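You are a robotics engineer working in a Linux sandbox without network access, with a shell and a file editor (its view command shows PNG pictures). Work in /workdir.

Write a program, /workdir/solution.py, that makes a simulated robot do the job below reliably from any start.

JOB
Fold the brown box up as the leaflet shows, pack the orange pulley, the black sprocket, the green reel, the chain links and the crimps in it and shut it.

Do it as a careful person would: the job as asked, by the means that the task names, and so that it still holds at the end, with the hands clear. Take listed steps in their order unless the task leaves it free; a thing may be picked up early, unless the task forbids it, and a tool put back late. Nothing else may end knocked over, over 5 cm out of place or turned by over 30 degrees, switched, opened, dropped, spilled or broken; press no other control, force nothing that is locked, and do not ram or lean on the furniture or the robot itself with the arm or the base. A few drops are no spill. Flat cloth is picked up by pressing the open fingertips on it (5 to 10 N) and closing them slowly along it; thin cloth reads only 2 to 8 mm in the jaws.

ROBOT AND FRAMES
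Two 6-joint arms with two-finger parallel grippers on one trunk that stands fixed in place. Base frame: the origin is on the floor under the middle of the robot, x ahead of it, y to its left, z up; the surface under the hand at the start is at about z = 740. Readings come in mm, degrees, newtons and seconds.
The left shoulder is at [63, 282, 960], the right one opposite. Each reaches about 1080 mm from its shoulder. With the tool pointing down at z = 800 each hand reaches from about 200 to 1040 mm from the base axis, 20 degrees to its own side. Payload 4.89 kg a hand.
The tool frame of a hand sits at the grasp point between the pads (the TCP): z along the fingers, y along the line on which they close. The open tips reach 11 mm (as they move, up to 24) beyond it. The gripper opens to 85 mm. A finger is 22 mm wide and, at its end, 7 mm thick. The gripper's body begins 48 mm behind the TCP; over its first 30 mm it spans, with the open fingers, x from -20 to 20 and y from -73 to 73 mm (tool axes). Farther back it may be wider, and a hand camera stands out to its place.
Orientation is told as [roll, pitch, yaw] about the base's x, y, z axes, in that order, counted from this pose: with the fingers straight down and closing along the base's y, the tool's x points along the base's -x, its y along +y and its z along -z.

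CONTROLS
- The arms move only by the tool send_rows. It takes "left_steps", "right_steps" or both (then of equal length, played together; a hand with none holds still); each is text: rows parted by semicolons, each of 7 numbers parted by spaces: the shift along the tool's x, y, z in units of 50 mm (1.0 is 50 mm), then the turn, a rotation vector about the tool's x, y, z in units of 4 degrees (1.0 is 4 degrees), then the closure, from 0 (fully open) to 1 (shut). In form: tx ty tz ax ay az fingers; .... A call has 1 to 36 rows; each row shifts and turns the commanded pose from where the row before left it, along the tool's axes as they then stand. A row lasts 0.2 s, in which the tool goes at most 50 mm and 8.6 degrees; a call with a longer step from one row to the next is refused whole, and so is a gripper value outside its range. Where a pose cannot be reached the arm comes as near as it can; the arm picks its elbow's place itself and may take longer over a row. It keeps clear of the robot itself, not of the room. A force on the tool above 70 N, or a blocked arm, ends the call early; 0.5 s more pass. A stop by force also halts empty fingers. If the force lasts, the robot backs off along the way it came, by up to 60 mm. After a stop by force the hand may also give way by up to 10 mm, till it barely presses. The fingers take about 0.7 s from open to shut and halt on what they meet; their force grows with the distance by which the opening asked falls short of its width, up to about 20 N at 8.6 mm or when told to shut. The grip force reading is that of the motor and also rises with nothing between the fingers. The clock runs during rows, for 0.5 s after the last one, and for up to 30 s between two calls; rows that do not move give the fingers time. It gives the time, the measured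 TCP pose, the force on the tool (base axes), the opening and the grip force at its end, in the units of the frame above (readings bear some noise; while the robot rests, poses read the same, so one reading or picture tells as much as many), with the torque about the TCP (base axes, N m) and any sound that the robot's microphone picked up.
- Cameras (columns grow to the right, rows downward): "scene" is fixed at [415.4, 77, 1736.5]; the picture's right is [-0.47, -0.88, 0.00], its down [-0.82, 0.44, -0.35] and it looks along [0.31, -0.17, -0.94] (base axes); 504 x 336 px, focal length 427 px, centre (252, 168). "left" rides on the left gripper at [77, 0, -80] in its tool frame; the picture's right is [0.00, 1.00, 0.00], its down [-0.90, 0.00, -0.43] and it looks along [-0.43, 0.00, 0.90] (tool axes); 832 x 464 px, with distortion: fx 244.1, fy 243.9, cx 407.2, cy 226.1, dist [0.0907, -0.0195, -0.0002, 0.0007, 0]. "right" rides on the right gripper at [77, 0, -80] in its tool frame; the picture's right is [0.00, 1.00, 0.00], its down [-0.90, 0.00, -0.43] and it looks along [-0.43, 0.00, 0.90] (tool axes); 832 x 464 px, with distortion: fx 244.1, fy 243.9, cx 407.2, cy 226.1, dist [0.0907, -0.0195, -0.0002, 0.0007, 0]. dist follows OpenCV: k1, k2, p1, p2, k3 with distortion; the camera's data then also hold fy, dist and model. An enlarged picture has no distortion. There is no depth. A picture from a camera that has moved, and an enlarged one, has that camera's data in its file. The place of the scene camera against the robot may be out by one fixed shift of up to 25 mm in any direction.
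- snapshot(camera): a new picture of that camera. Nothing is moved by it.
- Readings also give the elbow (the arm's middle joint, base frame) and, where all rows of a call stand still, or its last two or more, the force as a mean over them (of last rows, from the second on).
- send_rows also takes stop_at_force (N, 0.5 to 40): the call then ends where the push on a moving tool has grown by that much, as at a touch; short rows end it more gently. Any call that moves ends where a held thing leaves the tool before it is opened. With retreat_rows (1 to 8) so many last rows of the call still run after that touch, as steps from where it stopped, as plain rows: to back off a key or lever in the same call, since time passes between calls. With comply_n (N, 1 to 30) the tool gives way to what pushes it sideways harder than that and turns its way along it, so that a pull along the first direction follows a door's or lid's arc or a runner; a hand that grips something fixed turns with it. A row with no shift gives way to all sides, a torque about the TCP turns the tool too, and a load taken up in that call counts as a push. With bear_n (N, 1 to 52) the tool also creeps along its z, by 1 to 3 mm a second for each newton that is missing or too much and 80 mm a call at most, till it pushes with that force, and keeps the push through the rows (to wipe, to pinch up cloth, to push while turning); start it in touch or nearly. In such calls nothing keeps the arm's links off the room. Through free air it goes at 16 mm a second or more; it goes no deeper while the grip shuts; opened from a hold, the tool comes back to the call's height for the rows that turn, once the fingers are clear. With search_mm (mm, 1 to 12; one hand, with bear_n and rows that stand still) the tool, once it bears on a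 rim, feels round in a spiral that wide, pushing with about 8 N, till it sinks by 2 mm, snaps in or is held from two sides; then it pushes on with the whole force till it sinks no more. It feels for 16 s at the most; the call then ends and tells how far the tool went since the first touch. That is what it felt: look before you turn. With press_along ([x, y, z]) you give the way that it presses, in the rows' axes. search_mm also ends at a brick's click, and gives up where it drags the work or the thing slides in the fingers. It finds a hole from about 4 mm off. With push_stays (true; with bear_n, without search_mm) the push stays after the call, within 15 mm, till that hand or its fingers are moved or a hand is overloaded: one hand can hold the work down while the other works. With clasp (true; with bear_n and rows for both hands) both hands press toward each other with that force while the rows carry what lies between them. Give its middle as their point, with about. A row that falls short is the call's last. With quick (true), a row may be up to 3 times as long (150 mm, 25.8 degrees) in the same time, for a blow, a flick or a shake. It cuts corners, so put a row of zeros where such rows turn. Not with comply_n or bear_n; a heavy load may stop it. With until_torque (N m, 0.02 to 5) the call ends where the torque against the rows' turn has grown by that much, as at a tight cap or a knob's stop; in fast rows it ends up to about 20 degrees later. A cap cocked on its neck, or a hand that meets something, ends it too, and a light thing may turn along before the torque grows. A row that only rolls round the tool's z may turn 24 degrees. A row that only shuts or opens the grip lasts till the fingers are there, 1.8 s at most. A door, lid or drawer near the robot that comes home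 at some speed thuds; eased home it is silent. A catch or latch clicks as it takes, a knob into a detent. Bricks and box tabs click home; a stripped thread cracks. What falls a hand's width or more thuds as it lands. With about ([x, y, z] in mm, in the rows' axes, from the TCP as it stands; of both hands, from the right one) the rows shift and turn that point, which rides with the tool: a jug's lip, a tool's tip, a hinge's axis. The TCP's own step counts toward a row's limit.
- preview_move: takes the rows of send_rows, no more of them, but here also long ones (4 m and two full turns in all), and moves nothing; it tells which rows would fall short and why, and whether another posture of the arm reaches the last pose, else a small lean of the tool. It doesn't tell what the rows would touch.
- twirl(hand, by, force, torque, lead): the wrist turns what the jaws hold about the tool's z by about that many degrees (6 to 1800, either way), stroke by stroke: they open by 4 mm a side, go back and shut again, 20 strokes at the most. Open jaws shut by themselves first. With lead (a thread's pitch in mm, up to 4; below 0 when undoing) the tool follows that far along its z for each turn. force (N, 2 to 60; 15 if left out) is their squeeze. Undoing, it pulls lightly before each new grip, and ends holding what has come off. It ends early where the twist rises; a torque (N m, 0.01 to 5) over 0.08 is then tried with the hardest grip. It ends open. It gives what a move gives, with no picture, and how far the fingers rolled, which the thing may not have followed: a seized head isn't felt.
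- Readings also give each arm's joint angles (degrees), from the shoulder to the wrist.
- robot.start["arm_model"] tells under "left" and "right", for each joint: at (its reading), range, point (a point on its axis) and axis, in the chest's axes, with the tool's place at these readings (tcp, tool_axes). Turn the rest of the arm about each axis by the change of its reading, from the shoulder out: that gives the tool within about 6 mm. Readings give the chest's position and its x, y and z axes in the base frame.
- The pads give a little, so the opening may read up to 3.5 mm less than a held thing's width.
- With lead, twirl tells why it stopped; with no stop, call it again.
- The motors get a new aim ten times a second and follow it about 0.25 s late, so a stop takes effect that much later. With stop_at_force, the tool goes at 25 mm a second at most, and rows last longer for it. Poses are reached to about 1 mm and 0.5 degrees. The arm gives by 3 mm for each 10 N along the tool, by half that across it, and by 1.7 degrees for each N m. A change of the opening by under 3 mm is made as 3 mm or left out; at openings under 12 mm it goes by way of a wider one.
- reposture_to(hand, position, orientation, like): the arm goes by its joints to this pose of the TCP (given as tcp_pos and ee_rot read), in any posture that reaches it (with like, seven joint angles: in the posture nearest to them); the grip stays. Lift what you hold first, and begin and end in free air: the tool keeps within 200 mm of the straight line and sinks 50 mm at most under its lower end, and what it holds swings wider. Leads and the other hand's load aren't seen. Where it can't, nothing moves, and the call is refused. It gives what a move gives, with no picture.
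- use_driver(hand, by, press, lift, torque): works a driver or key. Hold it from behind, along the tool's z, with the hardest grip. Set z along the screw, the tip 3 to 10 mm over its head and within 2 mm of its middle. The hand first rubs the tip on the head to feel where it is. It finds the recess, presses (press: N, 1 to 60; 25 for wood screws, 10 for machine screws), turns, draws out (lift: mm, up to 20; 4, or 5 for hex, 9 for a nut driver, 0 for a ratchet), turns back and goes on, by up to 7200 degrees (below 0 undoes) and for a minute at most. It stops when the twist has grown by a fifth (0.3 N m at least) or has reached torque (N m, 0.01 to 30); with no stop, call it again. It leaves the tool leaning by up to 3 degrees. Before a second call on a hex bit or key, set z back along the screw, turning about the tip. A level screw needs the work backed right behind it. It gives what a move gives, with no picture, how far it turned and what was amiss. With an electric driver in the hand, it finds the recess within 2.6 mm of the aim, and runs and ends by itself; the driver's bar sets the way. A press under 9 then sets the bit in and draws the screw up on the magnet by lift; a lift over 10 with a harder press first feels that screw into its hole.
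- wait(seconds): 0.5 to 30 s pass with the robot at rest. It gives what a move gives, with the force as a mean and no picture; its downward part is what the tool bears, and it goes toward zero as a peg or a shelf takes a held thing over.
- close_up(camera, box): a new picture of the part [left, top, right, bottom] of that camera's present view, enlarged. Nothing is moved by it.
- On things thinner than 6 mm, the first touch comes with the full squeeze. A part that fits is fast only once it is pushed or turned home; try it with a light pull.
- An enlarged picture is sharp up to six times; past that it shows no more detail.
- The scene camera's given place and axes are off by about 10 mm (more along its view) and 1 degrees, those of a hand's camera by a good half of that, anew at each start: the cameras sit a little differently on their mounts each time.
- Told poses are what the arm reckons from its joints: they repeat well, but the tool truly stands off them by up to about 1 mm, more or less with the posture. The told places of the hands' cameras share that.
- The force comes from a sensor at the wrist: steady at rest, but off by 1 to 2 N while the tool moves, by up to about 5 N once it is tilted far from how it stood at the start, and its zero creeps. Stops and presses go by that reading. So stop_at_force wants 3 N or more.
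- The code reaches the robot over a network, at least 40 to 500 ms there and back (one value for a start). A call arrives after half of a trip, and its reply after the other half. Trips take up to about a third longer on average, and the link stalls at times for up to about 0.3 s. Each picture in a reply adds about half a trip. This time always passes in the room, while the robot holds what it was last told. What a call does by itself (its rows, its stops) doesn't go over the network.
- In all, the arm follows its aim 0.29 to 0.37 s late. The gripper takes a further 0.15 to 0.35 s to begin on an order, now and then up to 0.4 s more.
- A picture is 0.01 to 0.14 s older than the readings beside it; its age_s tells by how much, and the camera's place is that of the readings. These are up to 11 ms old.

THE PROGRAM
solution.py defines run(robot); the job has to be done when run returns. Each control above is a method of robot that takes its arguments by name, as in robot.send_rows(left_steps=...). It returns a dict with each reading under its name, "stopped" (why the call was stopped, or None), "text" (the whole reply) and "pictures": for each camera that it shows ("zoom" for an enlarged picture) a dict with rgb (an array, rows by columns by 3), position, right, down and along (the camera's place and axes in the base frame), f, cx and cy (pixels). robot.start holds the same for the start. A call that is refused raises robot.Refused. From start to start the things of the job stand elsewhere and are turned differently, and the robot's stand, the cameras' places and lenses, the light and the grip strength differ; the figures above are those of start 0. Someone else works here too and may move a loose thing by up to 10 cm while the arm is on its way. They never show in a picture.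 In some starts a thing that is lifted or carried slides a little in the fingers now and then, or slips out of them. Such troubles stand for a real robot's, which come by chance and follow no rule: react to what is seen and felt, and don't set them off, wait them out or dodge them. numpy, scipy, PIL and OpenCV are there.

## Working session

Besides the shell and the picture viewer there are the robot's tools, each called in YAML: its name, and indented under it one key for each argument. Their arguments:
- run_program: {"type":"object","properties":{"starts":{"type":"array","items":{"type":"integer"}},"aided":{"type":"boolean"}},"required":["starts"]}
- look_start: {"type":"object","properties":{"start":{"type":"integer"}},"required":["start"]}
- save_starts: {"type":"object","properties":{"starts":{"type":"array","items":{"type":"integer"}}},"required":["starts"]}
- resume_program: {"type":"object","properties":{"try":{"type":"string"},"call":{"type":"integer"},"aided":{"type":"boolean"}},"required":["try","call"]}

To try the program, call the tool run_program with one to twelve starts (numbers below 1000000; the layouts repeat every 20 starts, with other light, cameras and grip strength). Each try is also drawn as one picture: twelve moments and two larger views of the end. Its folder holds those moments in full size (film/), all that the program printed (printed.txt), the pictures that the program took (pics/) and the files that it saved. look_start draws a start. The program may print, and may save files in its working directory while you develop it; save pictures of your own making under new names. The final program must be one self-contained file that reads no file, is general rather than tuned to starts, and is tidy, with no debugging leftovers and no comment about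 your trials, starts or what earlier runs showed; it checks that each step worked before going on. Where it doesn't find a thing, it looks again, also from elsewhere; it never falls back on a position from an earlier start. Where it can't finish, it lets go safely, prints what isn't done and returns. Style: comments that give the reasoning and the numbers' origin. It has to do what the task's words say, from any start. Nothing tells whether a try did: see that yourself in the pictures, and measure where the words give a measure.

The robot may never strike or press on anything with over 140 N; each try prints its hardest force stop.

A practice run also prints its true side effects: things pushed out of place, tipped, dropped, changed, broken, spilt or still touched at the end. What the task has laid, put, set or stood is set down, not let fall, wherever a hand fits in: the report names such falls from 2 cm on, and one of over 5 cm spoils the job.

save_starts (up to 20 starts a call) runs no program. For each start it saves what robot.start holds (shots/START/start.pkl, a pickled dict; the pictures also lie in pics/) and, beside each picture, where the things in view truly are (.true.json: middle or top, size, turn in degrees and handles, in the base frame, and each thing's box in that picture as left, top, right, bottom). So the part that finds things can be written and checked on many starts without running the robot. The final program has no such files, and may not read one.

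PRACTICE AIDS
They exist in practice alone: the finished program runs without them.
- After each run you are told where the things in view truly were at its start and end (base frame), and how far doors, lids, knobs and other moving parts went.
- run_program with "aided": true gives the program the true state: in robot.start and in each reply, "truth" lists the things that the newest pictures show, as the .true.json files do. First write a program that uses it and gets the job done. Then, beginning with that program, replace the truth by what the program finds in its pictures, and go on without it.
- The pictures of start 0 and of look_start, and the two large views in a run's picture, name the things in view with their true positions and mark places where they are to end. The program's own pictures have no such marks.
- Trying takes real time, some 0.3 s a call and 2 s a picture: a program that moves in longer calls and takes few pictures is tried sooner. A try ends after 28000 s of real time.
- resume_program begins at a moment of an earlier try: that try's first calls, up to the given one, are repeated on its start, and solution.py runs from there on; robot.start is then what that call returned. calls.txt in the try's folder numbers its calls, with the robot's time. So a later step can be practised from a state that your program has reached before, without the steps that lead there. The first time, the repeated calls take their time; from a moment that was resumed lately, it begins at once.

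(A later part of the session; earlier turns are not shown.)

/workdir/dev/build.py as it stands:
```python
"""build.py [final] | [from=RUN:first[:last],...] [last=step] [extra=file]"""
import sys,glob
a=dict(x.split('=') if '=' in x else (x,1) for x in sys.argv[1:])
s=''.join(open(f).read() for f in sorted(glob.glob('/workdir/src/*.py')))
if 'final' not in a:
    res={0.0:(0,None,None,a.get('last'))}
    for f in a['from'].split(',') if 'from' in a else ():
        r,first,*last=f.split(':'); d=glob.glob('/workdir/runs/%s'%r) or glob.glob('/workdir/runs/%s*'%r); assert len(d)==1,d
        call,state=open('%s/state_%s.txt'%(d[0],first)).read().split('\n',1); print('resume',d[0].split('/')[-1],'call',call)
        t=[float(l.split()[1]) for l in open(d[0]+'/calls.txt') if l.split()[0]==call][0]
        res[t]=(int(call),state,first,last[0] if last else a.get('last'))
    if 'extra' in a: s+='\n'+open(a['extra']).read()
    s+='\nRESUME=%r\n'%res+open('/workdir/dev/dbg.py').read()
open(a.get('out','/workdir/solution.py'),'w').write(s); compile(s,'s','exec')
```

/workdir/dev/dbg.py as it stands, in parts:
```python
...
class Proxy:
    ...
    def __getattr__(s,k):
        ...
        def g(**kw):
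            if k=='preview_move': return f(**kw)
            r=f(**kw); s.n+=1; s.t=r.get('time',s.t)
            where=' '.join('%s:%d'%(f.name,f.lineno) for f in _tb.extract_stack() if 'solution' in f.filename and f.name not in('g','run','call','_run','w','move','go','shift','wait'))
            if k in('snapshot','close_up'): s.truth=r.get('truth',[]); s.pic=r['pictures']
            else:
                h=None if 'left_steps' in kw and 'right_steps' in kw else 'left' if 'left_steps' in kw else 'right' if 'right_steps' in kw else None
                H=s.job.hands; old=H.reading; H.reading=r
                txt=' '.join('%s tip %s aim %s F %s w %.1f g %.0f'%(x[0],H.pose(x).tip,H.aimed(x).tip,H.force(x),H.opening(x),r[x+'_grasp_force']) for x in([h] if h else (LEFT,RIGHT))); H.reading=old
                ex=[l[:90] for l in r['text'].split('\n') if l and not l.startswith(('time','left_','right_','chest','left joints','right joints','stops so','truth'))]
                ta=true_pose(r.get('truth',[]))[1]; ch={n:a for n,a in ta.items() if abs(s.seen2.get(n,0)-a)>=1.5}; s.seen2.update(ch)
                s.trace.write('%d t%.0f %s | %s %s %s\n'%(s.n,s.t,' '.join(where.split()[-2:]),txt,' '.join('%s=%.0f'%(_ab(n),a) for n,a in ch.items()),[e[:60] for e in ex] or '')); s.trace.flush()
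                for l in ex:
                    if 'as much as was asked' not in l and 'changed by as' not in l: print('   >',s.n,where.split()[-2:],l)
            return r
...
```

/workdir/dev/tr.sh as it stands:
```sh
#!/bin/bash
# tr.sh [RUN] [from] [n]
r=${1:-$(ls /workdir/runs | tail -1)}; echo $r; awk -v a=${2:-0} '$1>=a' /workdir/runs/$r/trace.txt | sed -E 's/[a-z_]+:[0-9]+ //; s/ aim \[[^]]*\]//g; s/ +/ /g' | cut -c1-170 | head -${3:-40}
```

resume_program:
  try: "060_start21"
  call: 331
  aided: true

```text
start 21: the program ran to its end; ended at 798 s after 11 calls; force stops 0; side effects: spare crimps was dropped, not set down; crimps was let fall 6 cm into its place; picture: runs/063_start21/film.png
truly, at the start (base frame, mm): brown box middle [740.0, -181.0, 741.0], turned 167.0 degrees; orange pulley middle [665.0, 170.0, 758.0], turned -90.0 degrees; brown box inside top [740.0, -182.0, 743.0], turned 167.0 degrees; black sprocket middle [705.0, 90.0, 758.0], turned -90.0 degrees; green reel middle [750.0, 170.0, 759.0], turned -90.0 degrees; chain links middle [795.0, 90.0, 759.0], turned -90.0 degrees; crimps middle [840.0, 170.0, 759.0], turned -90.0 degrees; brown box right side middle [630.0, -155.0, 741.0], turned to 0.0 degrees (shut 90.0, open 0.0); brown box right front ear middle [655.0, -51.0, 741.0], turned to -0.0 degrees (shut 90.0, open 0.0); brown box right back ear middle [606.0, -258.0, 741.0], turned to 0.0 degrees (shut 90.0, open 0.0); brown box front wall middle [764.0, -78.0, 741.0], turned to -0.0 degrees (shut 90.0, open 0.0); brown box back wall middle [716.0, -284.0, 741.0], turned to -0.0 degrees (shut 90.0, open 0.0); brown box right lid wing middle [592.0, -361.0, 741.0], turned to 0.0 degrees (shut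 90.0, open 0.0); brown box wall top middle [771.0, -51.0, 741.0], turned to -0.0 degrees (shut 90.0, open 0.0); brown box inner wall middle [777.0, -25.0, 741.0], turned to 0.0 degrees (shut 90.0, open 0.0); goods board middle [750.0, 130.0, 745.0], turned -90.0 degrees
truly, at the end (base frame, mm): brown box middle [634.0, -99.0, 741.0], turned -180.0 degrees; orange pulley middle [682.0, -123.0, 751.0], turned -90.0 degrees; brown box inside top [634.0, -100.0, 743.0], turned -180.0 degrees; black sprocket middle [584.0, -121.0, 751.0], turned -75.0 degrees; green reel middle [634.0, -137.0, 752.0], turned -105.0 degrees; chain links middle [661.0, -67.0, 752.0], turned -90.0 degrees; crimps middle [846.0, 170.0, 759.0], turned -95.0 degrees; brown box lid flap middle [634.0, -308.0, 900.0], turned to 83.9 degrees (shut 90.0, open 0.0); brown box right lid wing middle [541.0, -258.0, 843.0], turned to 64.8 degrees (shut 90.0, open 0.0); goods board middle [750.0, 130.0, 745.0], turned -90.0 degrees; brown box lid middle [634.0, -268.0, 830.0], turned to 4.4 degrees (shut 90.0, open 0.0); brown box left lid wing middle [719.0, -257.0, 845.0], turned to 87.9 degrees (shut 90.0, open 0.0); duster middle [824.0, 429.0, 760.0], its own corners [[754.0, 343.0, 741.0], [852.0, 386.0, 741.0], [919.0, 548.0, 758.0], [801.0, 362.0, 798.0]], 27% lying open; brown box right back ear middle [571.0, -176.0, 766.0], turned to 92.6 degrees (shut 90.0, open 0.0); brown box back wall middle [634.0, -198.0, 758.0], turned to 42.4 degrees (shut 90.0, open 0.0); box leaflet middle [971.0, -152.0, 885.0], turned -90.0 degrees
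truly, parts that move: brown box right side turns from 90 (shut) to 0 (open) degrees: 0 at the start, -0.3 to 139.1 on the way, 88.8 at the end; brown box right front ear turns from 90 (shut) to 0 (open) degrees: -0 at the start, -9.5 to 163.3 on the way, 89.6 at the end; brown box right back ear turns from 90 (shut) to 0 (open) degrees: 0 at the start, -9.5 to 172 on the way, 92.6 at the end; brown box front wall turns from 90 (shut) to 0 (open) degrees: -0 at the start, -0 to 89.9 on the way, 89.5 at the end; brown box back wall turns from 90 (shut) to 0 (open) degrees: -0 at the start, -0.1 to 42.4 on the way, 42.4 at the end; brown box right lid wing turns from 90 (shut) to 0 (open) degrees: 0 at the start, -2.6 to 111 on the way, 64.8 at the end; brown box wall top turns from 90 (shut) to 0 (open) degrees: -0 at the start, -0 to 97.4 on the way, 81.1 at the end; brown box inner wall turns from 90 (shut) to 0 (open) degrees: 0 at the start, 0 to 108.9 on the way, 97.9 at the end
== shut_lid call 331 t 0
   > 332 ['bring_lid_down:1474', 'look:854'] left hand out of reach, approached as far as the arm can: row 7 (row 7: joint 3 at its end
  333 l (77, 58) UNSOUND [1.7 1.5 1.3] [633.6 -98.3   0.3] err [-0.4  0.4  0.3] flap 85/84 nw 66/65 lid 5/4 fw 88/88 nbe 83/93 bw 42/42 ffe 90/90
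   > 334 ['bring_lid_down:1474', 'look:858'] left hand out of reach, approached as far as the arm can: row 1 (row 1: joint 3 at its end
  335 l (10, 7) UNSOUND [4.2 8.2 3.8] [633.6 -98.3   0.3] err [-0.4  0.4  0.3] nbe 83/93
  337 l (6, 38) UNSOUND [7.9 6.1 9.6] [633.6 -98.3   0.3] err [-0.4  0.4  0.3] nbe 83/93
  339 l (1, 26) UNSOUND [22.8 27.9  8.3] [633.6 -98.3   0.3] err [-0.4  0.4  0.3] nbe 83/93
Stopped: the box cannot be made out. Not done: shut lid.
   > 340 ['withdraw:1524', 'let_up:778'] left hand out of reach, approached as far as the arm can: row 3 (row 3: joint 3 at its end
  342 end [633.6 -98.3   0.3] err [-0.4  0.4  0.3] nbe 83/93
calls 342 t 797.5 cpu 2
```

resume_program:
  try: "060_start29"
  call: 358
  aided: true

```text
start 29: the program ran to its end; ended at 817 s after 6 calls; force stops 1, the hardest at 72 N; side effects: none; picture: runs/064_start29/film.png
truly, at the start (base frame, mm): brown box middle [647.0, -154.0, 741.0], turned 170.0 degrees; orange pulley middle [565.0, 220.0, 758.0], turned -90.0 degrees; brown box inside top [647.0, -156.0, 743.0], turned 170.0 degrees; black sprocket middle [605.0, 140.0, 758.0], turned -90.0 degrees; green reel middle [650.0, 220.0, 759.0], turned -90.0 degrees; chain links middle [695.0, 140.0, 759.0], turned -90.0 degrees; crimps middle [740.0, 220.0, 759.0], turned -90.0 degrees; brown box right side middle [536.0, -135.0, 741.0], turned to 0.0 degrees (shut 90.0, open 0.0); brown box right front ear middle [555.0, -29.0, 741.0], turned to -0.0 degrees (shut 90.0, open 0.0); brown box right back ear middle [517.0, -238.0, 741.0], turned to 0.0 degrees (shut 90.0, open 0.0); duster middle [724.0, 479.0, 760.0], its own corners [[654.0, 393.0, 741.0], [752.0, 436.0, 741.0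], [819.0, 598.0, 758.0], [701.0, 412.0, 798.0]], 27% lying open; brown box front wall middle [666.0, -50.0, 741.0], turned to -0.0 degrees (shut 90.0, open 0.0); brown box wall top middle [671.0, -23.0, 741.0], turned to -0.0 degrees (shut 90.0, open 0.0); brown box back wall middle [628.0, -259.0, 741.0], turned to -0.0 degrees (shut 90.0, open 0.0); brown box inner wall middle [675.0, 3.0, 741.0], turned to 0.0 degrees (shut 90.0, open 0.0); brown box left side middle [759.0, -174.0, 741.0], turned to 0.0 degrees (shut 90.0, open 0.0)
truly, at the end (base frame, mm): brown box middle [533.0, -49.0, 741.0], turned 179.0 degrees; orange pulley middle [580.0, -75.0, 751.0], turned -89.0 degrees; brown box inside top [533.0, -50.0, 743.0], turned 179.0 degrees; black sprocket middle [483.0, -72.0, 751.0], turned -76.0 degrees; green reel middle [532.0, -87.0, 752.0], turned -106.0 degrees; chain links middle [560.0, -18.0, 752.0], turned -91.0 degrees; crimps middle [829.0, 234.0, 749.0], turned -157.0 degrees; brown box lid flap middle [530.0, -258.0, 899.0], turned to 84.9 degrees (shut 90.0, open 0.0); brown box right lid wing middle [438.0, -207.0, 843.0], turned to 65.5 degrees (shut 90.0, open 0.0); brown box lid middle [530.0, -219.0, 829.0], turned to 4.0 degrees (shut 90.0, open 0.0); goods board middle [650.0, 180.0, 745.0], turned -90.0 degrees; brown box left lid wing middle [616.0, -209.0, 844.0], turned to 86.3 degrees (shut 90.0, open 0.0); brown box right back ear middle [469.0, -124.0, 766.0], turned to 93.5 degrees (shut 90.0, open 0.0); brown box back wall middle [531.0, -148.0, 758.0], turned to 42.4 degrees (shut 90.0, open 0.0); duster middle [724.0, 479.0, 760.0], its own corners [[654.0, 393.0, 741.0], [752.0, 436.0, 741.0], [819.0, 598.0, 758.0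], [701.0, 412.0, 798.0]], 27% lying open; brown box left back ear middle [594.0, -127.0, 766.0], turned to 92.2 degrees (shut 90.0, open 0.0)
truly, parts that move: brown box right side turns from 90 (shut) to 0 (open) degrees: 0 at the start, -0.4 to 139.5 on the way, 89 at the end; brown box right front ear turns from 90 (shut) to 0 (open) degrees: -0 at the start, -10.3 to 164.8 on the way, 89.6 at the end; brown box right back ear turns from 90 (shut) to 0 (open) degrees: 0 at the start, -10.3 to 171.8 on the way, 93.5 at the end; brown box front wall turns from 90 (shut) to 0 (open) degrees: -0 at the start, -0 to 90.6 on the way, 89.4 at the end; brown box wall top turns from 90 (shut) to 0 (open) degrees: -0 at the start, -0 to 98.4 on the way, 86.2 at the end; brown box back wall turns from 90 (shut) to 0 (open) degrees: -0 at the start, -0.1 to 42.4 on the way, 42.4 at the end; brown box inner wall turns from 90 (shut) to 0 (open) degrees: 0 at the start, 0 to 109 on the way, 92.9 at the end; brown box left side turns from 90 (shut) to 0 (open) degrees: 0 at the start, 0 to 139.9 on the way, 89 at the end
== shut_lid call 358 t 0
   > 359 ['bring_lid_down:1474', 'look:854'] stopped in row 12 (left hand): the force on the tool passed its limit at 72 N (the reading
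Stopped: the left hand was stopped (stopped in row 12 (left hand): the force on the tool passed its limit at 72 N (the readings are from after the stop); the commanded pose is now the measured one). Not done: shut lid.
  364 end [532.1 -49.1  -0.6] err [-0.9 -0.3  0.8] flap 128/85 nw 65/66 lid 4/4 fw 86/86 nbe 87/94 bw 42/42 fbe 96/92
calls 364 t 816.8 cpu 0
```

```bash
cd /workdir && grep -c preview runs/060_start25/calls.txt; sed -n '305,335p' runs/060_start25/calls.txt | cut -c1-120; grep -n "== shut" runs/060_start25/printed.txt; grep -n "^31[0-9] \|^32[0-5] " runs/060_start25/trace.txt | cut -c1-170
```

```text
10
305 812.4 s send_rows
306 816.3 s send_rows
307 816.7 s snapshot
308 820.3 s send_rows
309 820.8 s snapshot
310 822.6 s preview_move
311 827.0 s send_rows
312 827.4 s snapshot
313 829.2 s preview_move
314 830.8 s send_rows
315 834.3 s send_rows
316 836.5 s send_rows
317 838.6 s send_rows
318 844.1 s send_rows
319 845.5 s send_rows
320 846.0 s snapshot
321 847.9 s send_rows
322 851.4 s send_rows
323 853.3 s send_rows
324 855.3 s send_rows
325 857.6 s send_rows
326 859.9 s send_rows
327 860.3 s snapshot
328 864.9 s send_rows
329 865.2 s snapshot
330 870.4 s send_rows
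331 872.6 s send_rows
332 874.9 s send_rows
333 878.6 s send_rows
334 886.0 s send_rows
335 890.5 s send_rows
64:== shut_lid call 317 t 860
257:311 t848 transfer:1407 lower:1390 | l tip [-29.9  30.4  74.4] aim [-30.  31.  74.] F [0.2 0.4 0. ] w 29.6 g 21  
258:312 t851 transfer:1407 lower:1391 | l tip [-29.6  30.6  16.2] aim [-30.  31.  16.] F [-0.1  0.1 -0.2] w 29.6 g 21  
259:313 t853 transfer:1407 lower:1392 | l tip [-29.6  30.4  13.7] aim [-30.  31.   5.] F [ 0.3 -0.5  0.9] w 29.6 g 20  ['stopped in row 5 (left hand): the force on the to
260:314 t855 let_go:1384 release:780 | l tip [-29.9  30.4  14.1] aim [-29.6  30.4  13.7] F [ 0.7 -1.   0.3] w 39.8 g 0  
261:315 t858 transfer:1408 let_go:1385 | l tip [-29.5  31.3  74.2] aim [-29.6  30.4  74. ] F [ 0.3 -0.3  0.5] w 39.8 g 0  
262:316 t860 check_box:1282 look:846 | l tip [ 15.6  -0.  150. ] aim [ 15.   0. 150.] F [-1.3  0.7  0.2] w 39.8 g 0  
263:318 t865 bring_lid_down:1459 look:846 | l tip [ -0.5 129.7 149.6] aim [ -0. 130. 150.] F [ 1.3 -0.5  0.4] w 0.0 g 19  
264:320 t870 shut_lid:1479 bring_lid_down:1461 | r tip [ -31.6 -238.2  100.3] aim [ -31.  -237.6  100.2] F [ 0.4 -2.2  2.2] w 0.0 g 17  
265:321 t873 shut_lid:1479 bring_lid_down:1463 | l tip [ 9.1 84.4 57.3] aim [10.  83.5 58. ] F [-0.8 -0.4 -0.6] w 0.0 g 18  
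266:322 t875 shut_lid:1479 bring_lid_down:1464 | l tip [10.1 83.1 49.5] aim [10.  83.5 48. ] F [ 0.6 -0.7 -0.2] w 0.0 g 13  ['stopped in row 5 (left hand): the force on t
267:323 t879 bring_lid_down:1465 bear:763 | l tip [10.3 82.1 49. ] aim [10.1 83.1 49.5] F [-4.6  1.9 19.7] w 0.0 g 13 ffe=90 
268:324 t886 bring_lid_down:1466 tuck_wings:1447 | r tip [-31.8 -41.3 164.2] aim [-31.  -41.4 163.8] F [ 0.5 -1.1 -0.2] w 0.0 g 13 lid=23 
269:325 t890 bring_lid_down:1466 tuck_wings:1449 | r tip [-60.  -35.3 153.1] aim [-58.3 -35.1 152.9] F [-3.  -1.1 -1.3] w 60.5 g 2 nw=80 
```

```bash
cd /workdir && python3 - <<'E'
import re
s=open('dev/dbg.py').read()
s=s.replace("if k=='preview_move': return f(**kw)","if k=='preview_move': s.n+=1; return f(**kw)")
open('dev/dbg.py','w').write(s)
s=open('dev/build.py').read()
s=s.replace("call,state=open('%s/state_%s.txt'%(d[0],first)).read().split('\\n',1); print","call,state=open('%s/state_%s.txt'%(d[0],first)).read().split('\\n',1)\n        if int(d[0].split('/')[-1][:3])<65: call=[l.split()[0] for l in open(d[0]+'/calls.txt') if 'preview' not in l and l[0].isdigit()][int(call)-1]\n        print")
open('dev/build.py','w').write(s)
E
head -3 runs/060_start25/calls.txt; python3 dev/build.py from=060_start30:pack,060_start25:shut_lid,060_start21:shut_lid,060_start29:shut_lid
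```

```text
1 1.8 s send_rows
2 3.6 s send_rows
3 4.0 s snapshot
resume 060_start30 call 244
resume 060_start25 call 327
resume 060_start21 call 341
resume 060_start29 call 369
```

resume_program:
  try: "060_start25"
  call: 327
  aided: true

```text
start 25: the program ran to its end; ended at 951 s after 24 calls; force stops 0; side effects: none; picture: runs/065_start25/film.png
truly, at the start (base frame, mm): brown box middle [719.0, -168.0, 741.0], turned 178.0 degrees; orange pulley middle [665.0, 170.0, 758.0], turned -90.0 degrees; brown box inside top [719.0, -170.0, 743.0], turned 178.0 degrees; black sprocket middle [705.0, 90.0, 758.0], turned -90.0 degrees; green reel middle [750.0, 170.0, 759.0], turned -90.0 degrees; chain links middle [795.0, 90.0, 759.0], turned -90.0 degrees; crimps middle [840.0, 170.0, 759.0], turned -90.0 degrees; brown box right back ear middle [602.0, -270.0, 741.0], turned to 0.0 degrees (shut 90.0, open 0.0); brown box back wall middle [715.0, -274.0, 741.0], turned to -0.0 degrees (shut 90.0, open 0.0); brown box right lid wing middle [609.0, -374.0, 741.0], turned to 0.0 degrees (shut 90.0, open 0.0); brown box right side middle [606.0, -164.0, 741.0], turned to 0.0 degrees (shut 90.0, open 0.0); brown box lid middle [712.0, -374.0, 741.0], turned to 0.0 degrees (shut 90.0, open 0.0); brown box left back ear middle [828.0, -277.0, 741.0], turned to 0.0 degrees (shut 90.0, open 0.0); brown box left lid wing middle [815.0, -381.0, 741.0], turned to 0.0 degrees (shut 90.0, open 0.0); brown box lid flap middle [709.0, -470.0, 741.0], turned to 0.0 degrees (shut 90.0, open 0.0); brown box left side middle [832.0, -172.0, 741.0], turned to 0.0 degrees (shut 90.0, open 0.0)
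truly, at the end (base frame, mm): brown box lid middle [635.0, -105.0, 786.0], turned to 91.9 degrees (shut 90.0, open 0.0); brown box wall top middle [634.0, -22.0, 790.0], turned to 80.3 degrees (shut 90.0, open 0.0); brown box right lid wing middle [549.0, -102.0, 768.0], turned to 87.8 degrees (shut 90.0, open 0.0); brown box right side middle [545.0, -100.0, 766.0], turned to 89.6 degrees (shut 90.0, open 0.0); brown box inner wall middle [634.0, -25.0, 767.0], turned to 98.7 degrees (shut 90.0, open 0.0); brown box lid flap middle [634.0, -29.0, 763.0], turned to 88.4 degrees (shut 90.0, open 0.0); brown box front wall middle [634.0, -18.0, 766.0], turned to 89.5 degrees (shut 90.0, open 0.0); brown box right back ear middle [572.0, -177.0, 766.0], turned to 93.3 degrees (shut 90.0, open 0.0); brown box back wall middle [635.0, -181.0, 766.0], turned to 90.6 degrees (shut 90.0, open 0.0); brown box left side middle [724.0, -100.0, 766.0], turned to 89.6 degrees (shut 90.0, open 0.0); goods board middle [750.0, 130.0, 745.0], turned -90.0 degrees; box leaflet middle [971.0, -199.0, 885.0], turned -88.0 degrees
truly, parts that move: brown box right back ear turns from 90 (shut) to 0 (open) degrees: 0 at the start, 0 to 93.6 on the way, 93.3 at the end; brown box back wall turns from 90 (shut) to 0 (open) degrees: -0 at the start, -0 to 90.6 on the way, 90.6 at the end; brown box right lid wing turns from 90 (shut) to 0 (open) degrees: 0 at the start, 0 to 87.8 on the way, 87.8 at the end; brown box right side turns from 90 (shut) to 0 (open) degrees: 0 at the start, 0 to 89.6 on the way, 89.6 at the end; brown box lid turns from 90 (shut) to 0 (open) degrees: 0 at the start, 0 to 91.9 on the way, 91.9 at the end; brown box left back ear turns from 90 (shut) to 0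 (open) degrees: 0 at the start, 0 to 93 on the way, 93 at the end; brown box left lid wing turns from 90 (shut) to 0 (open) degrees: 0 at the start, 0 to 88.1 on the way, 88.1 at the end; brown box lid flap turns from 90 (shut) to 0 (open) degrees: 0 at the start, 0 to 101 on the way, 88.4 at the end
== shut_lid call 327 t 0
  329 l (169, 0) [633.5 -97.    0.3] err [-0.4  2.6 -0.1] ridge 82/80 fw 90/90 flap 85/85 iw 97/99 nw 67/65 lid 4/5 ns 89/89 fs 89/89
   > 343 ['shut_lid:1510', 'bring_lid_down:1490'] stopped in row 3 (right hand): the held thing left the tool; the commanded pose is now the
  348 l (281, 0) [634.7 -98.5   0.1] err [-0.   1.4 -0.1] lid 88/92 nw 88/88 flap 88/88 nbe 83/93 bw 91/91
The box is folded, packed and shut.
  351 end [634.7 -98.5   0.1] err [-0.   1.4 -0.1] nbe 83/93
calls 351 t 950.6 cpu 0
```

resume_program:
  try: "060_start21"
  call: 341
  aided: true

```text
start 21: the program ran to its end; ended at 889 s after 24 calls; force stops 0; side effects: none; picture: runs/066_start21/film.png
truly, at the start (base frame, mm): brown box middle [740.0, -181.0, 741.0], turned 167.0 degrees; orange pulley middle [665.0, 170.0, 758.0], turned -90.0 degrees; brown box inside top [740.0, -182.0, 743.0], turned 167.0 degrees; black sprocket middle [705.0, 90.0, 758.0], turned -90.0 degrees; green reel middle [750.0, 170.0, 759.0], turned -90.0 degrees; chain links middle [795.0, 90.0, 759.0], turned -90.0 degrees; crimps middle [840.0, 170.0, 759.0], turned -90.0 degrees; brown box right side middle [630.0, -155.0, 741.0], turned to 0.0 degrees (shut 90.0, open 0.0); brown box right front ear middle [655.0, -51.0, 741.0], turned to -0.0 degrees (shut 90.0, open 0.0); brown box right back ear middle [606.0, -258.0, 741.0], turned to 0.0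 degrees (shut 90.0, open 0.0); brown box front wall middle [764.0, -78.0, 741.0], turned to -0.0 degrees (shut 90.0, open 0.0); brown box back wall middle [716.0, -284.0, 741.0], turned to -0.0 degrees (shut 90.0, open 0.0); brown box right lid wing middle [592.0, -361.0, 741.0], turned to 0.0 degrees (shut 90.0, open 0.0); brown box wall top middle [771.0, -51.0, 741.0], turned to -0.0 degrees (shut 90.0, open 0.0); brown box inner wall middle [777.0, -25.0, 741.0], turned to 0.0 degrees (shut 90.0, open 0.0); goods board middle [750.0, 130.0, 745.0], turned -90.0 degrees
truly, at the end (base frame, mm): brown box lid middle [635.0, -104.0, 786.0], turned to 91.9 degrees (shut 90.0, open 0.0); brown box wall top middle [635.0, -21.0, 790.0], turned to 81.1 degrees (shut 90.0, open 0.0); brown box right lid wing middle [549.0, -101.0, 768.0], turned to 87.8 degrees (shut 90.0, open 0.0); brown box right side middle [545.0, -99.0, 766.0], turned to 89.5 degrees (shut 90.0, open 0.0); brown box inner wall middle [635.0, -25.0, 767.0], turned to 97.9 degrees (shut 90.0, open 0.0); brown box lid flap middle [635.0, -28.0, 763.0], turned to 88.4 degrees (shut 90.0, open 0.0); brown box front wall middle [635.0, -18.0, 766.0], turned to 89.5 degrees (shut 90.0, open 0.0); brown box right back ear middle [572.0, -176.0, 766.0], turned to 92.6 degrees (shut 90.0, open 0.0); brown box back wall middle [634.0, -181.0, 766.0], turned to 90.6 degrees (shut 90.0, open 0.0); brown box left side middle [724.0, -100.0, 766.0], turned to 89.7 degrees (shut 90.0, open 0.0); goods board middle [750.0, 130.0, 745.0], turned -90.0 degrees; box leaflet middle [971.0, -152.0, 885.0], turned -90.0 degrees
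truly, parts that move: brown box right side turns from 90 (shut) to 0 (open) degrees: 0 at the start, 0 to 89.5 on the way, 89.5 at the end; brown box right front ear turns from 90 (shut) to 0 (open) degrees: -0 at the start, -0 to 89.6 on the way, 89.6 at the end; brown box right back ear turns from 90 (shut) to 0 (open) degrees: 0 at the start, 0 to 93.9 on the way, 92.6 at the end; brown box front wall turns from 90 (shut) to 0 (open) degrees: -0 at the start, -0 to 89.9 on the way, 89.5 at the end; brown box back wall turns from 90 (shut) to 0 (open) degrees: -0 at the start, -0 to 90.6 on the way, 90.6 at the end; brown box right lid wing turns from 90 (shut) to 0 (open) degrees: 0 at the start, 0 to 87.8 on the way, 87.8 at the end; brown box wall top turns from 90 (shut) to 0 (open) degrees: -0 at the start, -0 to 81.1 on the way, 81.1 at the end; brown box inner wall turns from 90 (shut) to 0 (open) degrees: 0 at the start, 0 to 97.9 on the way, 97.9 at the end
== shut_lid call 341 t 0
  343 l (180, 0) [633.4 -97.4   0. ] err [-0.6  1.5  0. ] ridge 82/81 flap 85/84 fw 90/90 iw 97/98 nw 67/65 lid 5/4 ns 89/89 fs 89/89
   > 357 ['shut_lid:1510', 'bring_lid_down:1490'] stopped in row 3 (right hand): the held thing left the tool; the commanded pose is now the
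  362 l (289, 0) [634.6 -99.1  -0.3] err [-0.2  0.2 -0. ] lid 88/92 nw 88/88 flap 88/88 nbe 83/93 bw 92/91
The box is folded, packed and shut.
  365 end [634.6 -99.1  -0.3] err [-0.2  0.2 -0. ] nbe 83/93
calls 365 t 888.9 cpu 0
```

resume_program:
  try: "060_start29"
  call: 369
  aided: true

```text
start 29: the program ran to its end; ended at 908 s after 24 calls; force stops 0; side effects: none; picture: runs/067_start29/film.png
truly, at the start (base frame, mm): brown box middle [647.0, -154.0, 741.0], turned 170.0 degrees; orange pulley middle [565.0, 220.0, 758.0], turned -90.0 degrees; brown box inside top [647.0, -156.0, 743.0], turned 170.0 degrees; black sprocket middle [605.0, 140.0, 758.0], turned -90.0 degrees; green reel middle [650.0, 220.0, 759.0], turned -90.0 degrees; chain links middle [695.0, 140.0, 759.0], turned -90.0 degrees; crimps middle [740.0, 220.0, 759.0], turned -90.0 degrees; brown box right side middle [536.0, -135.0, 741.0], turned to 0.0 degrees (shut 90.0, open 0.0); brown box right front ear middle [555.0, -29.0, 741.0], turned to -0.0 degrees (shut 90.0, open 0.0); brown box right back ear middle [517.0, -238.0, 741.0], turned to 0.0 degrees (shut 90.0, open 0.0); duster middle [724.0, 479.0, 760.0], its own corners [[654.0, 393.0, 741.0], [752.0, 436.0, 741.0], [819.0, 598.0, 758.0], [701.0, 412.0, 798.0]], 27% lying open; brown box front wall middle [666.0, -50.0, 741.0], turned to -0.0 degrees (shut 90.0, open 0.0); brown box wall top middle [671.0, -23.0, 741.0], turned to -0.0 degrees (shut 90.0, open 0.0); brown box back wall middle [628.0, -259.0, 741.0], turned to -0.0 degrees (shut 90.0, open 0.0); brown box inner wall middle [675.0, 3.0, 741.0], turned to 0.0 degrees (shut 90.0, open 0.0); brown box left side middle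 [759.0, -174.0, 741.0], turned to 0.0 degrees (shut 90.0, open 0.0)
truly, at the end (base frame, mm): brown box lid middle [534.0, -54.0, 786.0], turned to 91.9 degrees (shut 90.0, open 0.0); brown box wall top middle [535.0, 29.0, 790.0], turned to 86.2 degrees (shut 90.0, open 0.0); brown box right lid wing middle [449.0, -50.0, 768.0], turned to 87.8 degrees (shut 90.0, open 0.0); brown box right side middle [445.0, -48.0, 766.0], turned to 89.6 degrees (shut 90.0, open 0.0); brown box inner wall middle [535.0, 25.0, 766.0], turned to 92.9 degrees (shut 90.0, open 0.0); brown box lid flap middle [535.0, 22.0, 763.0], turned to 88.4 degrees (shut 90.0, open 0.0); brown box front wall middle [536.0, 32.0, 766.0], turned to 89.4 degrees (shut 90.0, open 0.0); brown box right back ear middle [470.0, -125.0, 766.0], turned to 93.3 degrees (shut 90.0, open 0.0); brown box back wall middle [532.0, -131.0, 766.0], turned to 90.5 degrees (shut 90.0, open 0.0); brown box left side middle [623.0, -51.0, 766.0], turned to 89.5 degrees (shut 90.0, open 0.0); goods board middle [650.0, 180.0, 745.0], turned -90.0 degrees; box leaflet middle [876.0, -125.0, 885.0], turned -89.0 degrees
truly, parts that move: brown box right side turns from 90 (shut) to 0 (open) degrees: 0 at the start, 0 to 89.6 on the way, 89.6 at the end; brown box right front ear turns from 90 (shut) to 0 (open) degrees: -0 at the start, -0 to 89.6 on the way, 89.6 at the end; brown box right back ear turns from 90 (shut) to 0 (open) degrees: 0 at the start, 0 to 93.5 on the way, 93.3 at the end; brown box front wall turns from 90 (shut) to 0 (open) degrees: -0 at the start, -0 to 89.6 on the way, 89.4 at the end; brown box wall top turns from 90 (shut) to 0 (open) degrees: -0 at the start, -0 to 86.2 on the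 way, 86.2 at the end; brown box back wall turns from 90 (shut) to 0 (open) degrees: -0 at the start, -0 to 90.6 on the way, 90.5 at the end; brown box inner wall turns from 90 (shut) to 0 (open) degrees: 0 at the start, 0 to 92.9 on the way, 92.9 at the end; brown box left side turns from 90 (shut) to 0 (open) degrees: 0 at the start, 0 to 89.5 on the way, 89.5 at the end
== shut_lid call 369 t 0
  371 l (169, 0) [532.7 -47.7  -0.8] err [-0.2  0.9  0.1] ridge 82/86 flap 128/85 fw 90/89 iw 97/93 nw 65/66 lid 4/4 ns 89/89 fs 89/89
   > 385 ['shut_lid:1510', 'bring_lid_down:1490'] stopped in row 3 (right hand): the held thing left the tool; the commanded pose is now the
  390 l (275, 0) [534.3 -49.7  -1.1] err [ 0.5 -0.  -0. ] lid 88/92 nw 88/88 flap 88/88 nbe 84/93 bw 92/90
The box is folded, packed and shut.
  393 end [534.3 -49.7  -1.1] err [ 0.5 -0.  -0. ] nbe 84/93
calls 393 t 907.8 cpu 1
```

```bash
cd /workdir && cat runs/061_start30/printed.txt | head -70; ls runs/061_start30 runs/061_start30/pics | head -60; cat dev/vt.py dev/show.py dev/t10.py
```

```text
== pack call 244 t 0
  247 l (146, 0) [632.5 -98.9   0.5] err [-0.4 -0.3  0.1] ridge 82/80 flap 85/83 iw 97/98 fw 90/90 fs 89/89 ffe 90/90 nw 63/63 fbe 95/92 ns 89/89
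    247 in
    249 out pull(35,269,10) e0.4 spro(74,188,10) e0.2 reel(119,268,10) e0.7 link(167,188,10) e2.6 y1 crim(211,268,10) e1.8 y-2
    251 out pull(34,269,10) e0.9 spro FLIPPED(61,198,10) e16.4
  258 l (62, 0) [632.7 -99.6   0.5] err [-0.1 -0.7  0. ] bw 43/42 nbe 86/92 fw 87/86
  265 l (149, 0) [632.3 -99.2   0.6] err [-0.6 -0.6  0.2] 
    265 in pull(50,-24,3) e0.3
    267 out spro(75,189,10) e0.0 reel(119,268,10) e1.1 link(168,187,10) e3.7 y1 crim(212,268,10) e1.7 y-2
    269 out spro(75,189,10) e0.5 reel(120,268,10) e0.6
   > 274 ['transfer:1428', 'carry:1410'] stopped in row 9 (left hand): the held thing left the tool; the commanded pose is now the 
  278 l (138, 0) [ 632.4 -101.8    0.5] err [-0.5 -0.5  0.1] 
    278 in pull(49,-23,3) e0.5
    280 out reel(119,271,10) e0.7 link(167,190,10) e2.2 y1 crim(211,271,10) e1.5 y-2
    282 out reel(119,270,10) e1.6 link(164,191,10) e0.6 y-0 crim(210,271,10) e0.7 y1
    284 out spro FLIPPED(232,356,0) e338.1 reel(119,271,10) e0.8 link(169,190,10) e4.3 y3 crim(211,271,10) e1.1 y-1
    286 out crim(211,270,10) e0.8 y-0
  288 l (137, 0) [ 632.  -101.6    0.6] err [-0.9 -0.2  0.1] 
    288 in pull(49,-23,3) e0.7
    290 out spro FLIPPED(311,354,0) e397.2 reel(120,271,10) e0.8 link(167,190,10) e2.2 y2 crim(212,270,10) e1.4 y-1
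    292 out crim(211,270,10) e0.4 y1
  294 l (138, 0) [ 632.4 -101.3    0.5] err [-0.5  0.   0. ] 
    294 in pull(49,-23,3) e0.2
    296 out spro FLIPPED(309,354,0) e396.2 reel(119,270,10) e0.6 link(166,190,10) e2.3 y1 crim(211,270,10) e1.5 y-2
    298 out crim(210,270,10) e0.8 y1
  300 l (139, 0) [ 632.3 -101.5    0.4] err [-0.6 -0.1  0. ] 
    300 in pull(49,-23,3) e0.3
    302 out spro FLIPPED(315,357,0) e402.7 reel(119,271,10) e1.1 link(166,190,10) e2.0 y2 crim(211,271,10) e1.8 y1
    304 out crim(211,269,10) e1.6 y-1
  306 l (135, 0) [ 632.1 -101.5    0.6] err [-0.7 -0.1  0.2] 
    306 in pull(49,-23,3) e0.3
    308 out spro FLIPPED(311,354,0) e397.1 reel(120,270,10) e1.0 link(167,190,10) e2.7 y1 crim(211,270,10) e1.2 y-1
    310 out crim(211,270,10) e0.6 y1
  312 l (138, 0) [ 632.4 -101.6    0.4] err [-0.5 -0.2  0. ] 
    312 in pull(49,-23,3) e0.3
    314 out spro FLIPPED(313,355,0) e399.4 reel(119,271,10) e0.9 link(166,190,10) e2.3 y2 crim(211,271,10) e1.9 y-1
Stopped: the black sprocket does not get into the box. Not done: pack, shut lid.
  317 end [ 632.4 -101.6    0.4] err [-0.6 -0.3 -0.3] lid 4/4
calls 317 t 740.2 cpu 14
                                                                                                                                                                                                                                                                                                                                                                                                                                                                                                                                                                                                                                                                                                                                                                                                                                                                                                                                                                                                                                                                                                                                                                                                                                                                                                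                                                                                                                                                                                                                                                            
runs/061_start30:
calls.txt
film
film.png
log.pkl
pics
printed.txt
solution.py
state_pack.txt
trace.txt

runs/061_start30/pics:
291_left.json
291_left.png
294_left.json
294_left.png
296_left.json
296_left.png
299_left.json
299_left.png
308_left.json
308_left.png
315_left.json
315_left.png
317_left.json
317_left.png
320_left.json
320_left.png
331_left.json
331_left.png
333_left.json
333_left.png
335_left.json
335_left.png
337_left.json
337_left.png
340_left.json
340_left.png
342_left.json
342_left.png
344_left.json
344_left.png
347_left.json
347_left.png
349_left.json
349_left.png
352_left.json
352_left.png
355_left.json
355_left.png
357_left.json
357_left.png
359_left.json
359_left.png
362_left.json
362_left.png
364_left.json
364_left.png
366_left.json
366_left.png
import pickle,sys,time,glob
for f in sorted(glob.glob('/workdir/src/[a-c]*.py')): exec(open(f).read())
np.set_printoptions(precision=2,suppress=True,linewidth=200)
TN={'front wall':'front wall','wall top':'ridge','inner wall':'inner wall','back wall':'back wall','lid':'lid','lid flap':'flap'}
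for a,b in (('left','far'),('right','near')):
    for c,d in (('side','side'),('front ear','front ear'),('back ear','back ear'),('lid wing','wing')): TN[a+' '+c]=b+' '+d
def true_pose(truths):
    T={t['name']:t for t in truths}; ang={TN[k[10:]]:t['now'] for k,t in T.items() if 'now' in t}
    M={'':(0,0),' left side':(89,0),' right side':(-89,0),' back wall':(0,-81.5),' front wall':(0,81.5)}
    if abs(ang.get('back wall',9))<1: M[' lid']=(0,-130.3)
    if abs(ang.get('back wall',9))<1 and abs(ang.get('lid',9))<1: M.update({' lid flap':(0,-283)})
    A=[];B=[]
    for k,m in M.items():
        t=T.get('brown box'+k)
        if t: A.append(m); B.append(t.get('pivot',t['centre'])[:2])
    if len(A)<2: return None,ang
    A=np.array(A,float);B=np.array(B); a=A-A.mean(0); c=B-B.mean(0)
    yaw=np.degrees(np.arctan2((a[:,0]*c[:,1]-a[:,1]*c[:,0]).sum(),(a*c).sum()))
    o=B.mean(0)-turn(UP,yaw)[:2,:2]@A.mean(0); return np.r_[o,yaw],ang
def draw(fit,k,scale=1):
    o=fit.outlines[k]; v=o.view; pl=folded(fit.angles,fit.frame)
    im=cv2.resize(np.clip(v.rgb,0,255).astype(np.uint8),None,fx=scale,fy=scale,interpolation=cv2.INTER_CUBIC)
    S=lambda p:np.round(((p+0.5)*scale-0.5)*16).astype(np.int32)
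    for n in PANELS: cv2.polylines(im,[S(np.clip(v.project(np.mean(slab(n,pl),0)),-1e4,1e4))],True,(0,0,255),1,cv2.LINE_AA,4)
    e=np.zeros(len(o.found)); e[o.found]=o.errors(pl)
    for p,f,x in zip(v.project(o.placed(pl)),o.found,e): cv2.circle(im,tuple(map(int,S(p))),24,(255,0,255) if not f else (255,255,0) if abs(x)<1.5 else (255,0,0),-1,cv2.LINE_AA,4)
    return im[...,::-1]
"show.py run n1 n2 ... : refit and draw"
exec(open('/workdir/dev/vt.py').read())
d=glob.glob('/workdir/runs/%s*'%sys.argv[1])[0]; L=pickle.load(open(d+'/log.pkl','rb')); ims=[]
for l in L:
    if 'frame' in l and str(l['n']) in sys.argv[2:]:
        v=View(l['hand'],l['pic'],l['mounts'][l['hand']]); f=Fit([v],Frame(*l['frame']),l['angles'],l['doubts'])
        tp,ta=true_pose(l['truth']); print(l['n'],f.tallies,f.frame.pose-(tp if tp is not None else 0),f.sigma,{k:(round(f.angles[k]),ta.get(k)) for k in l['doubts']}); ims.append(draw(f,0))
if len(ims)%2: ims.append(ims[0]*0)
cv2.imwrite('/workdir/pics/m.png',np.vstack([np.hstack(ims[i:i+2]) for i in range(0,len(ims),2)]))
exec(open('/workdir/dev/vt.py').read())
part=PARTS['black sprocket']
for d in sorted(glob.glob('runs/060*')):
    L=pickle.load(open(d+'/log.pkl','rb')); out=[]
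    for l in L:
        t=[t for t in l['truth'] if 'sprock' in t['name']]
        if not t or l['doubts'] and 0 or l['hand']!='left' or l['n']<230: continue
        t=t[0]; v=View('left',l['pic'],l['mounts']['left']); g=lambda p:t['foot_top_z'][0]
        es=[]
        _f=fit_part; rec={}
        def fit_part(view,hull,shape,foot,yaw):
            e,s=_f(view,hull,shape,foot,yaw)
            if np.linalg.norm(s.foot[:2]-t['centre'][:2])<25: rec[part.shapes.index(shape)]=min(rec.get(part.shapes.index(shape),9),e)
            return e,s
        find_part(v,part,g,[0,.7,.4]); fit_part=_f
        if rec: out.append('%d%s:%s'%(l['n'],'F' if t['tilt']>90 else '','/'.join('%.1f'%rec.get(k,9) for k in range(3))))
    print(d[-7:],*out[:14])
```

```bash
cd /workdir && dev/tr.sh 061 262 30; echo; dev/tr.sh 060_start30 262 30
```

```text
061

060_start30
262 t647 release:780 | l tip [ 47.1 -23.3 6.4] F [-0.3 0.4 0.6] w 53.2 g 0 
263 t649 let_go:1385 | l tip [ 47.6 -23.7 74.7] F [-0.4 0.4 0.3] w 53.2 g 0 
264 t651 look:846 | l tip [ 14.4 -0.3 149.8] F [-0.3 -0.1 0.2] w 53.2 g 0 
266 t654 seek:1294 | l tip [108.5 226.1 200.5] F [ 0.7 -0.3 0.1] w 60.5 g 0 
268 t657 approach:1361 | l tip [ 74.6 189. 73.5] F [-0.3 0.4 -0.1] w 37.2 g 0 
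270 t659 approach:1361 | l tip [ 74.8 189. 73.8] F [-0.4 0. 0.3] w 37.2 g 0 
271 t662 take:1372 | l tip [ 74.7 189.1 18.4] F [ 0.4 -0.1 -0.6] w 37.2 g 0 
272 t664 take:1377 | l tip [ 74.2 189.3 18.4] F [ 0.6 -0.7 0. ] w 24.5 g 29 
273 t666 take:1378 | l tip [ 74.5 189.1 74.2] F [ 0.4 -0.2 -1.4] w 24.5 g 28 
274 t668 transfer:1404 | l tip [-5.6 50.8 73.4] F [0.3 0.2 0. ] w 13.2 g 0 ['stopped in row 9 (left hand): the held thing left the tool; ']
275 t670 release:780 | l tip [-5.7 50.8 73.5] F [ 0.3 -0. -0.4] w 23.2 g 0 
276 t671 let_go:1385 | l tip [-5.7 50.8 73.5] F [ 0.2 0.2 -0.5] w 23.2 g 0 
277 t673 look:846 | l tip [ 14.6 -0.3 150.6] F [-0.4 -0.1 -0.6] w 23.2 g 0 
279 t676 seek:1294 | l tip [110.7 229.8 199.1] F [-0.1 -0.6 0.4] w 60.0 g 0 
281 t679 seek:1294 | l tip [140.4 118.6 199.2] F [0.8 0.3 0.3] w 60.0 g 0 
283 t681 seek:1294 | l tip [ 30.8 228.8 200.5] F [-0.7 -0.5 0.1] w 60.0 g 0 
285 t684 approach:1361 | l tip [ 15.9 116.5 74.5] F [ 1.2 0.4 -0.4] w 37.5 g 0 
287 t687 approach:1361 | l tip [ 18. 116.2 73.8] F [-0.5 0. 0.2] w 37.5 g 0 
288 t690 take:1372 | l tip [ 18.3 115.5 19.6] F [ 0.6 -0.3 1. ] w 37.5 g 0 ['stopped in row 14 (left hand): the force on the tool changed']
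289 t692 take:1374 | l tip [ 17. 116.5 73.7] F [ 0.7 0.4 -0.9] w 37.5 g 0 
290 t694 look:846 | l tip [ 15.7 -0.8 150. ] F [-1.5 -0.2 0.5] w 37.5 g 0 
292 t697 seek:1294 | l tip [109.5 229.7 200. ] F [ 0.1 -0.4 0.1] w 60.0 g 0 
294 t700 seek:1294 | l tip [139.9 119. 200. ] F [0.5 0.6 0. ] w 60.0 g 0 
296 t703 seek:1294 | l tip [ 28.8 230.1 200. ] F [-0.1 -0.5 0.3] w 60.0 g 0 
298 t706 approach:1361 | l tip [ 16. 115.8 74.2] F [0.6 0.1 0.2] w 38.0 g 0 
300 t708 approach:1361 | l tip [ 17.6 116.1 74.4] F [-0. -0.4 -0.2] w 38.0 g 0 
301 t711 take:1372 | l tip [ 18.1 117. 19.3] F [-0.6 0.8 1.7] w 38.0 g 0 ['stopped in row 14 (left hand): the force on the tool changed']
302 t713 take:1374 | l tip [ 17. 116.3 74. ] F [ 0.3 0.6 -0.5] w 38.0 g 0 
303 t716 look:846 | l tip [ 14.8 -0. 149.9] F [-1.4 0. 0.3] w 38.0 g 0 
305 t719 seek:1294 | l tip [110.8 228.9 199. ] F [ 0.5 -0.3 0. ] w 60.0 g 0 awk: fatal: cannot open file `/workdir/runs/061/trace.txt' for reading: No such file or directory
```

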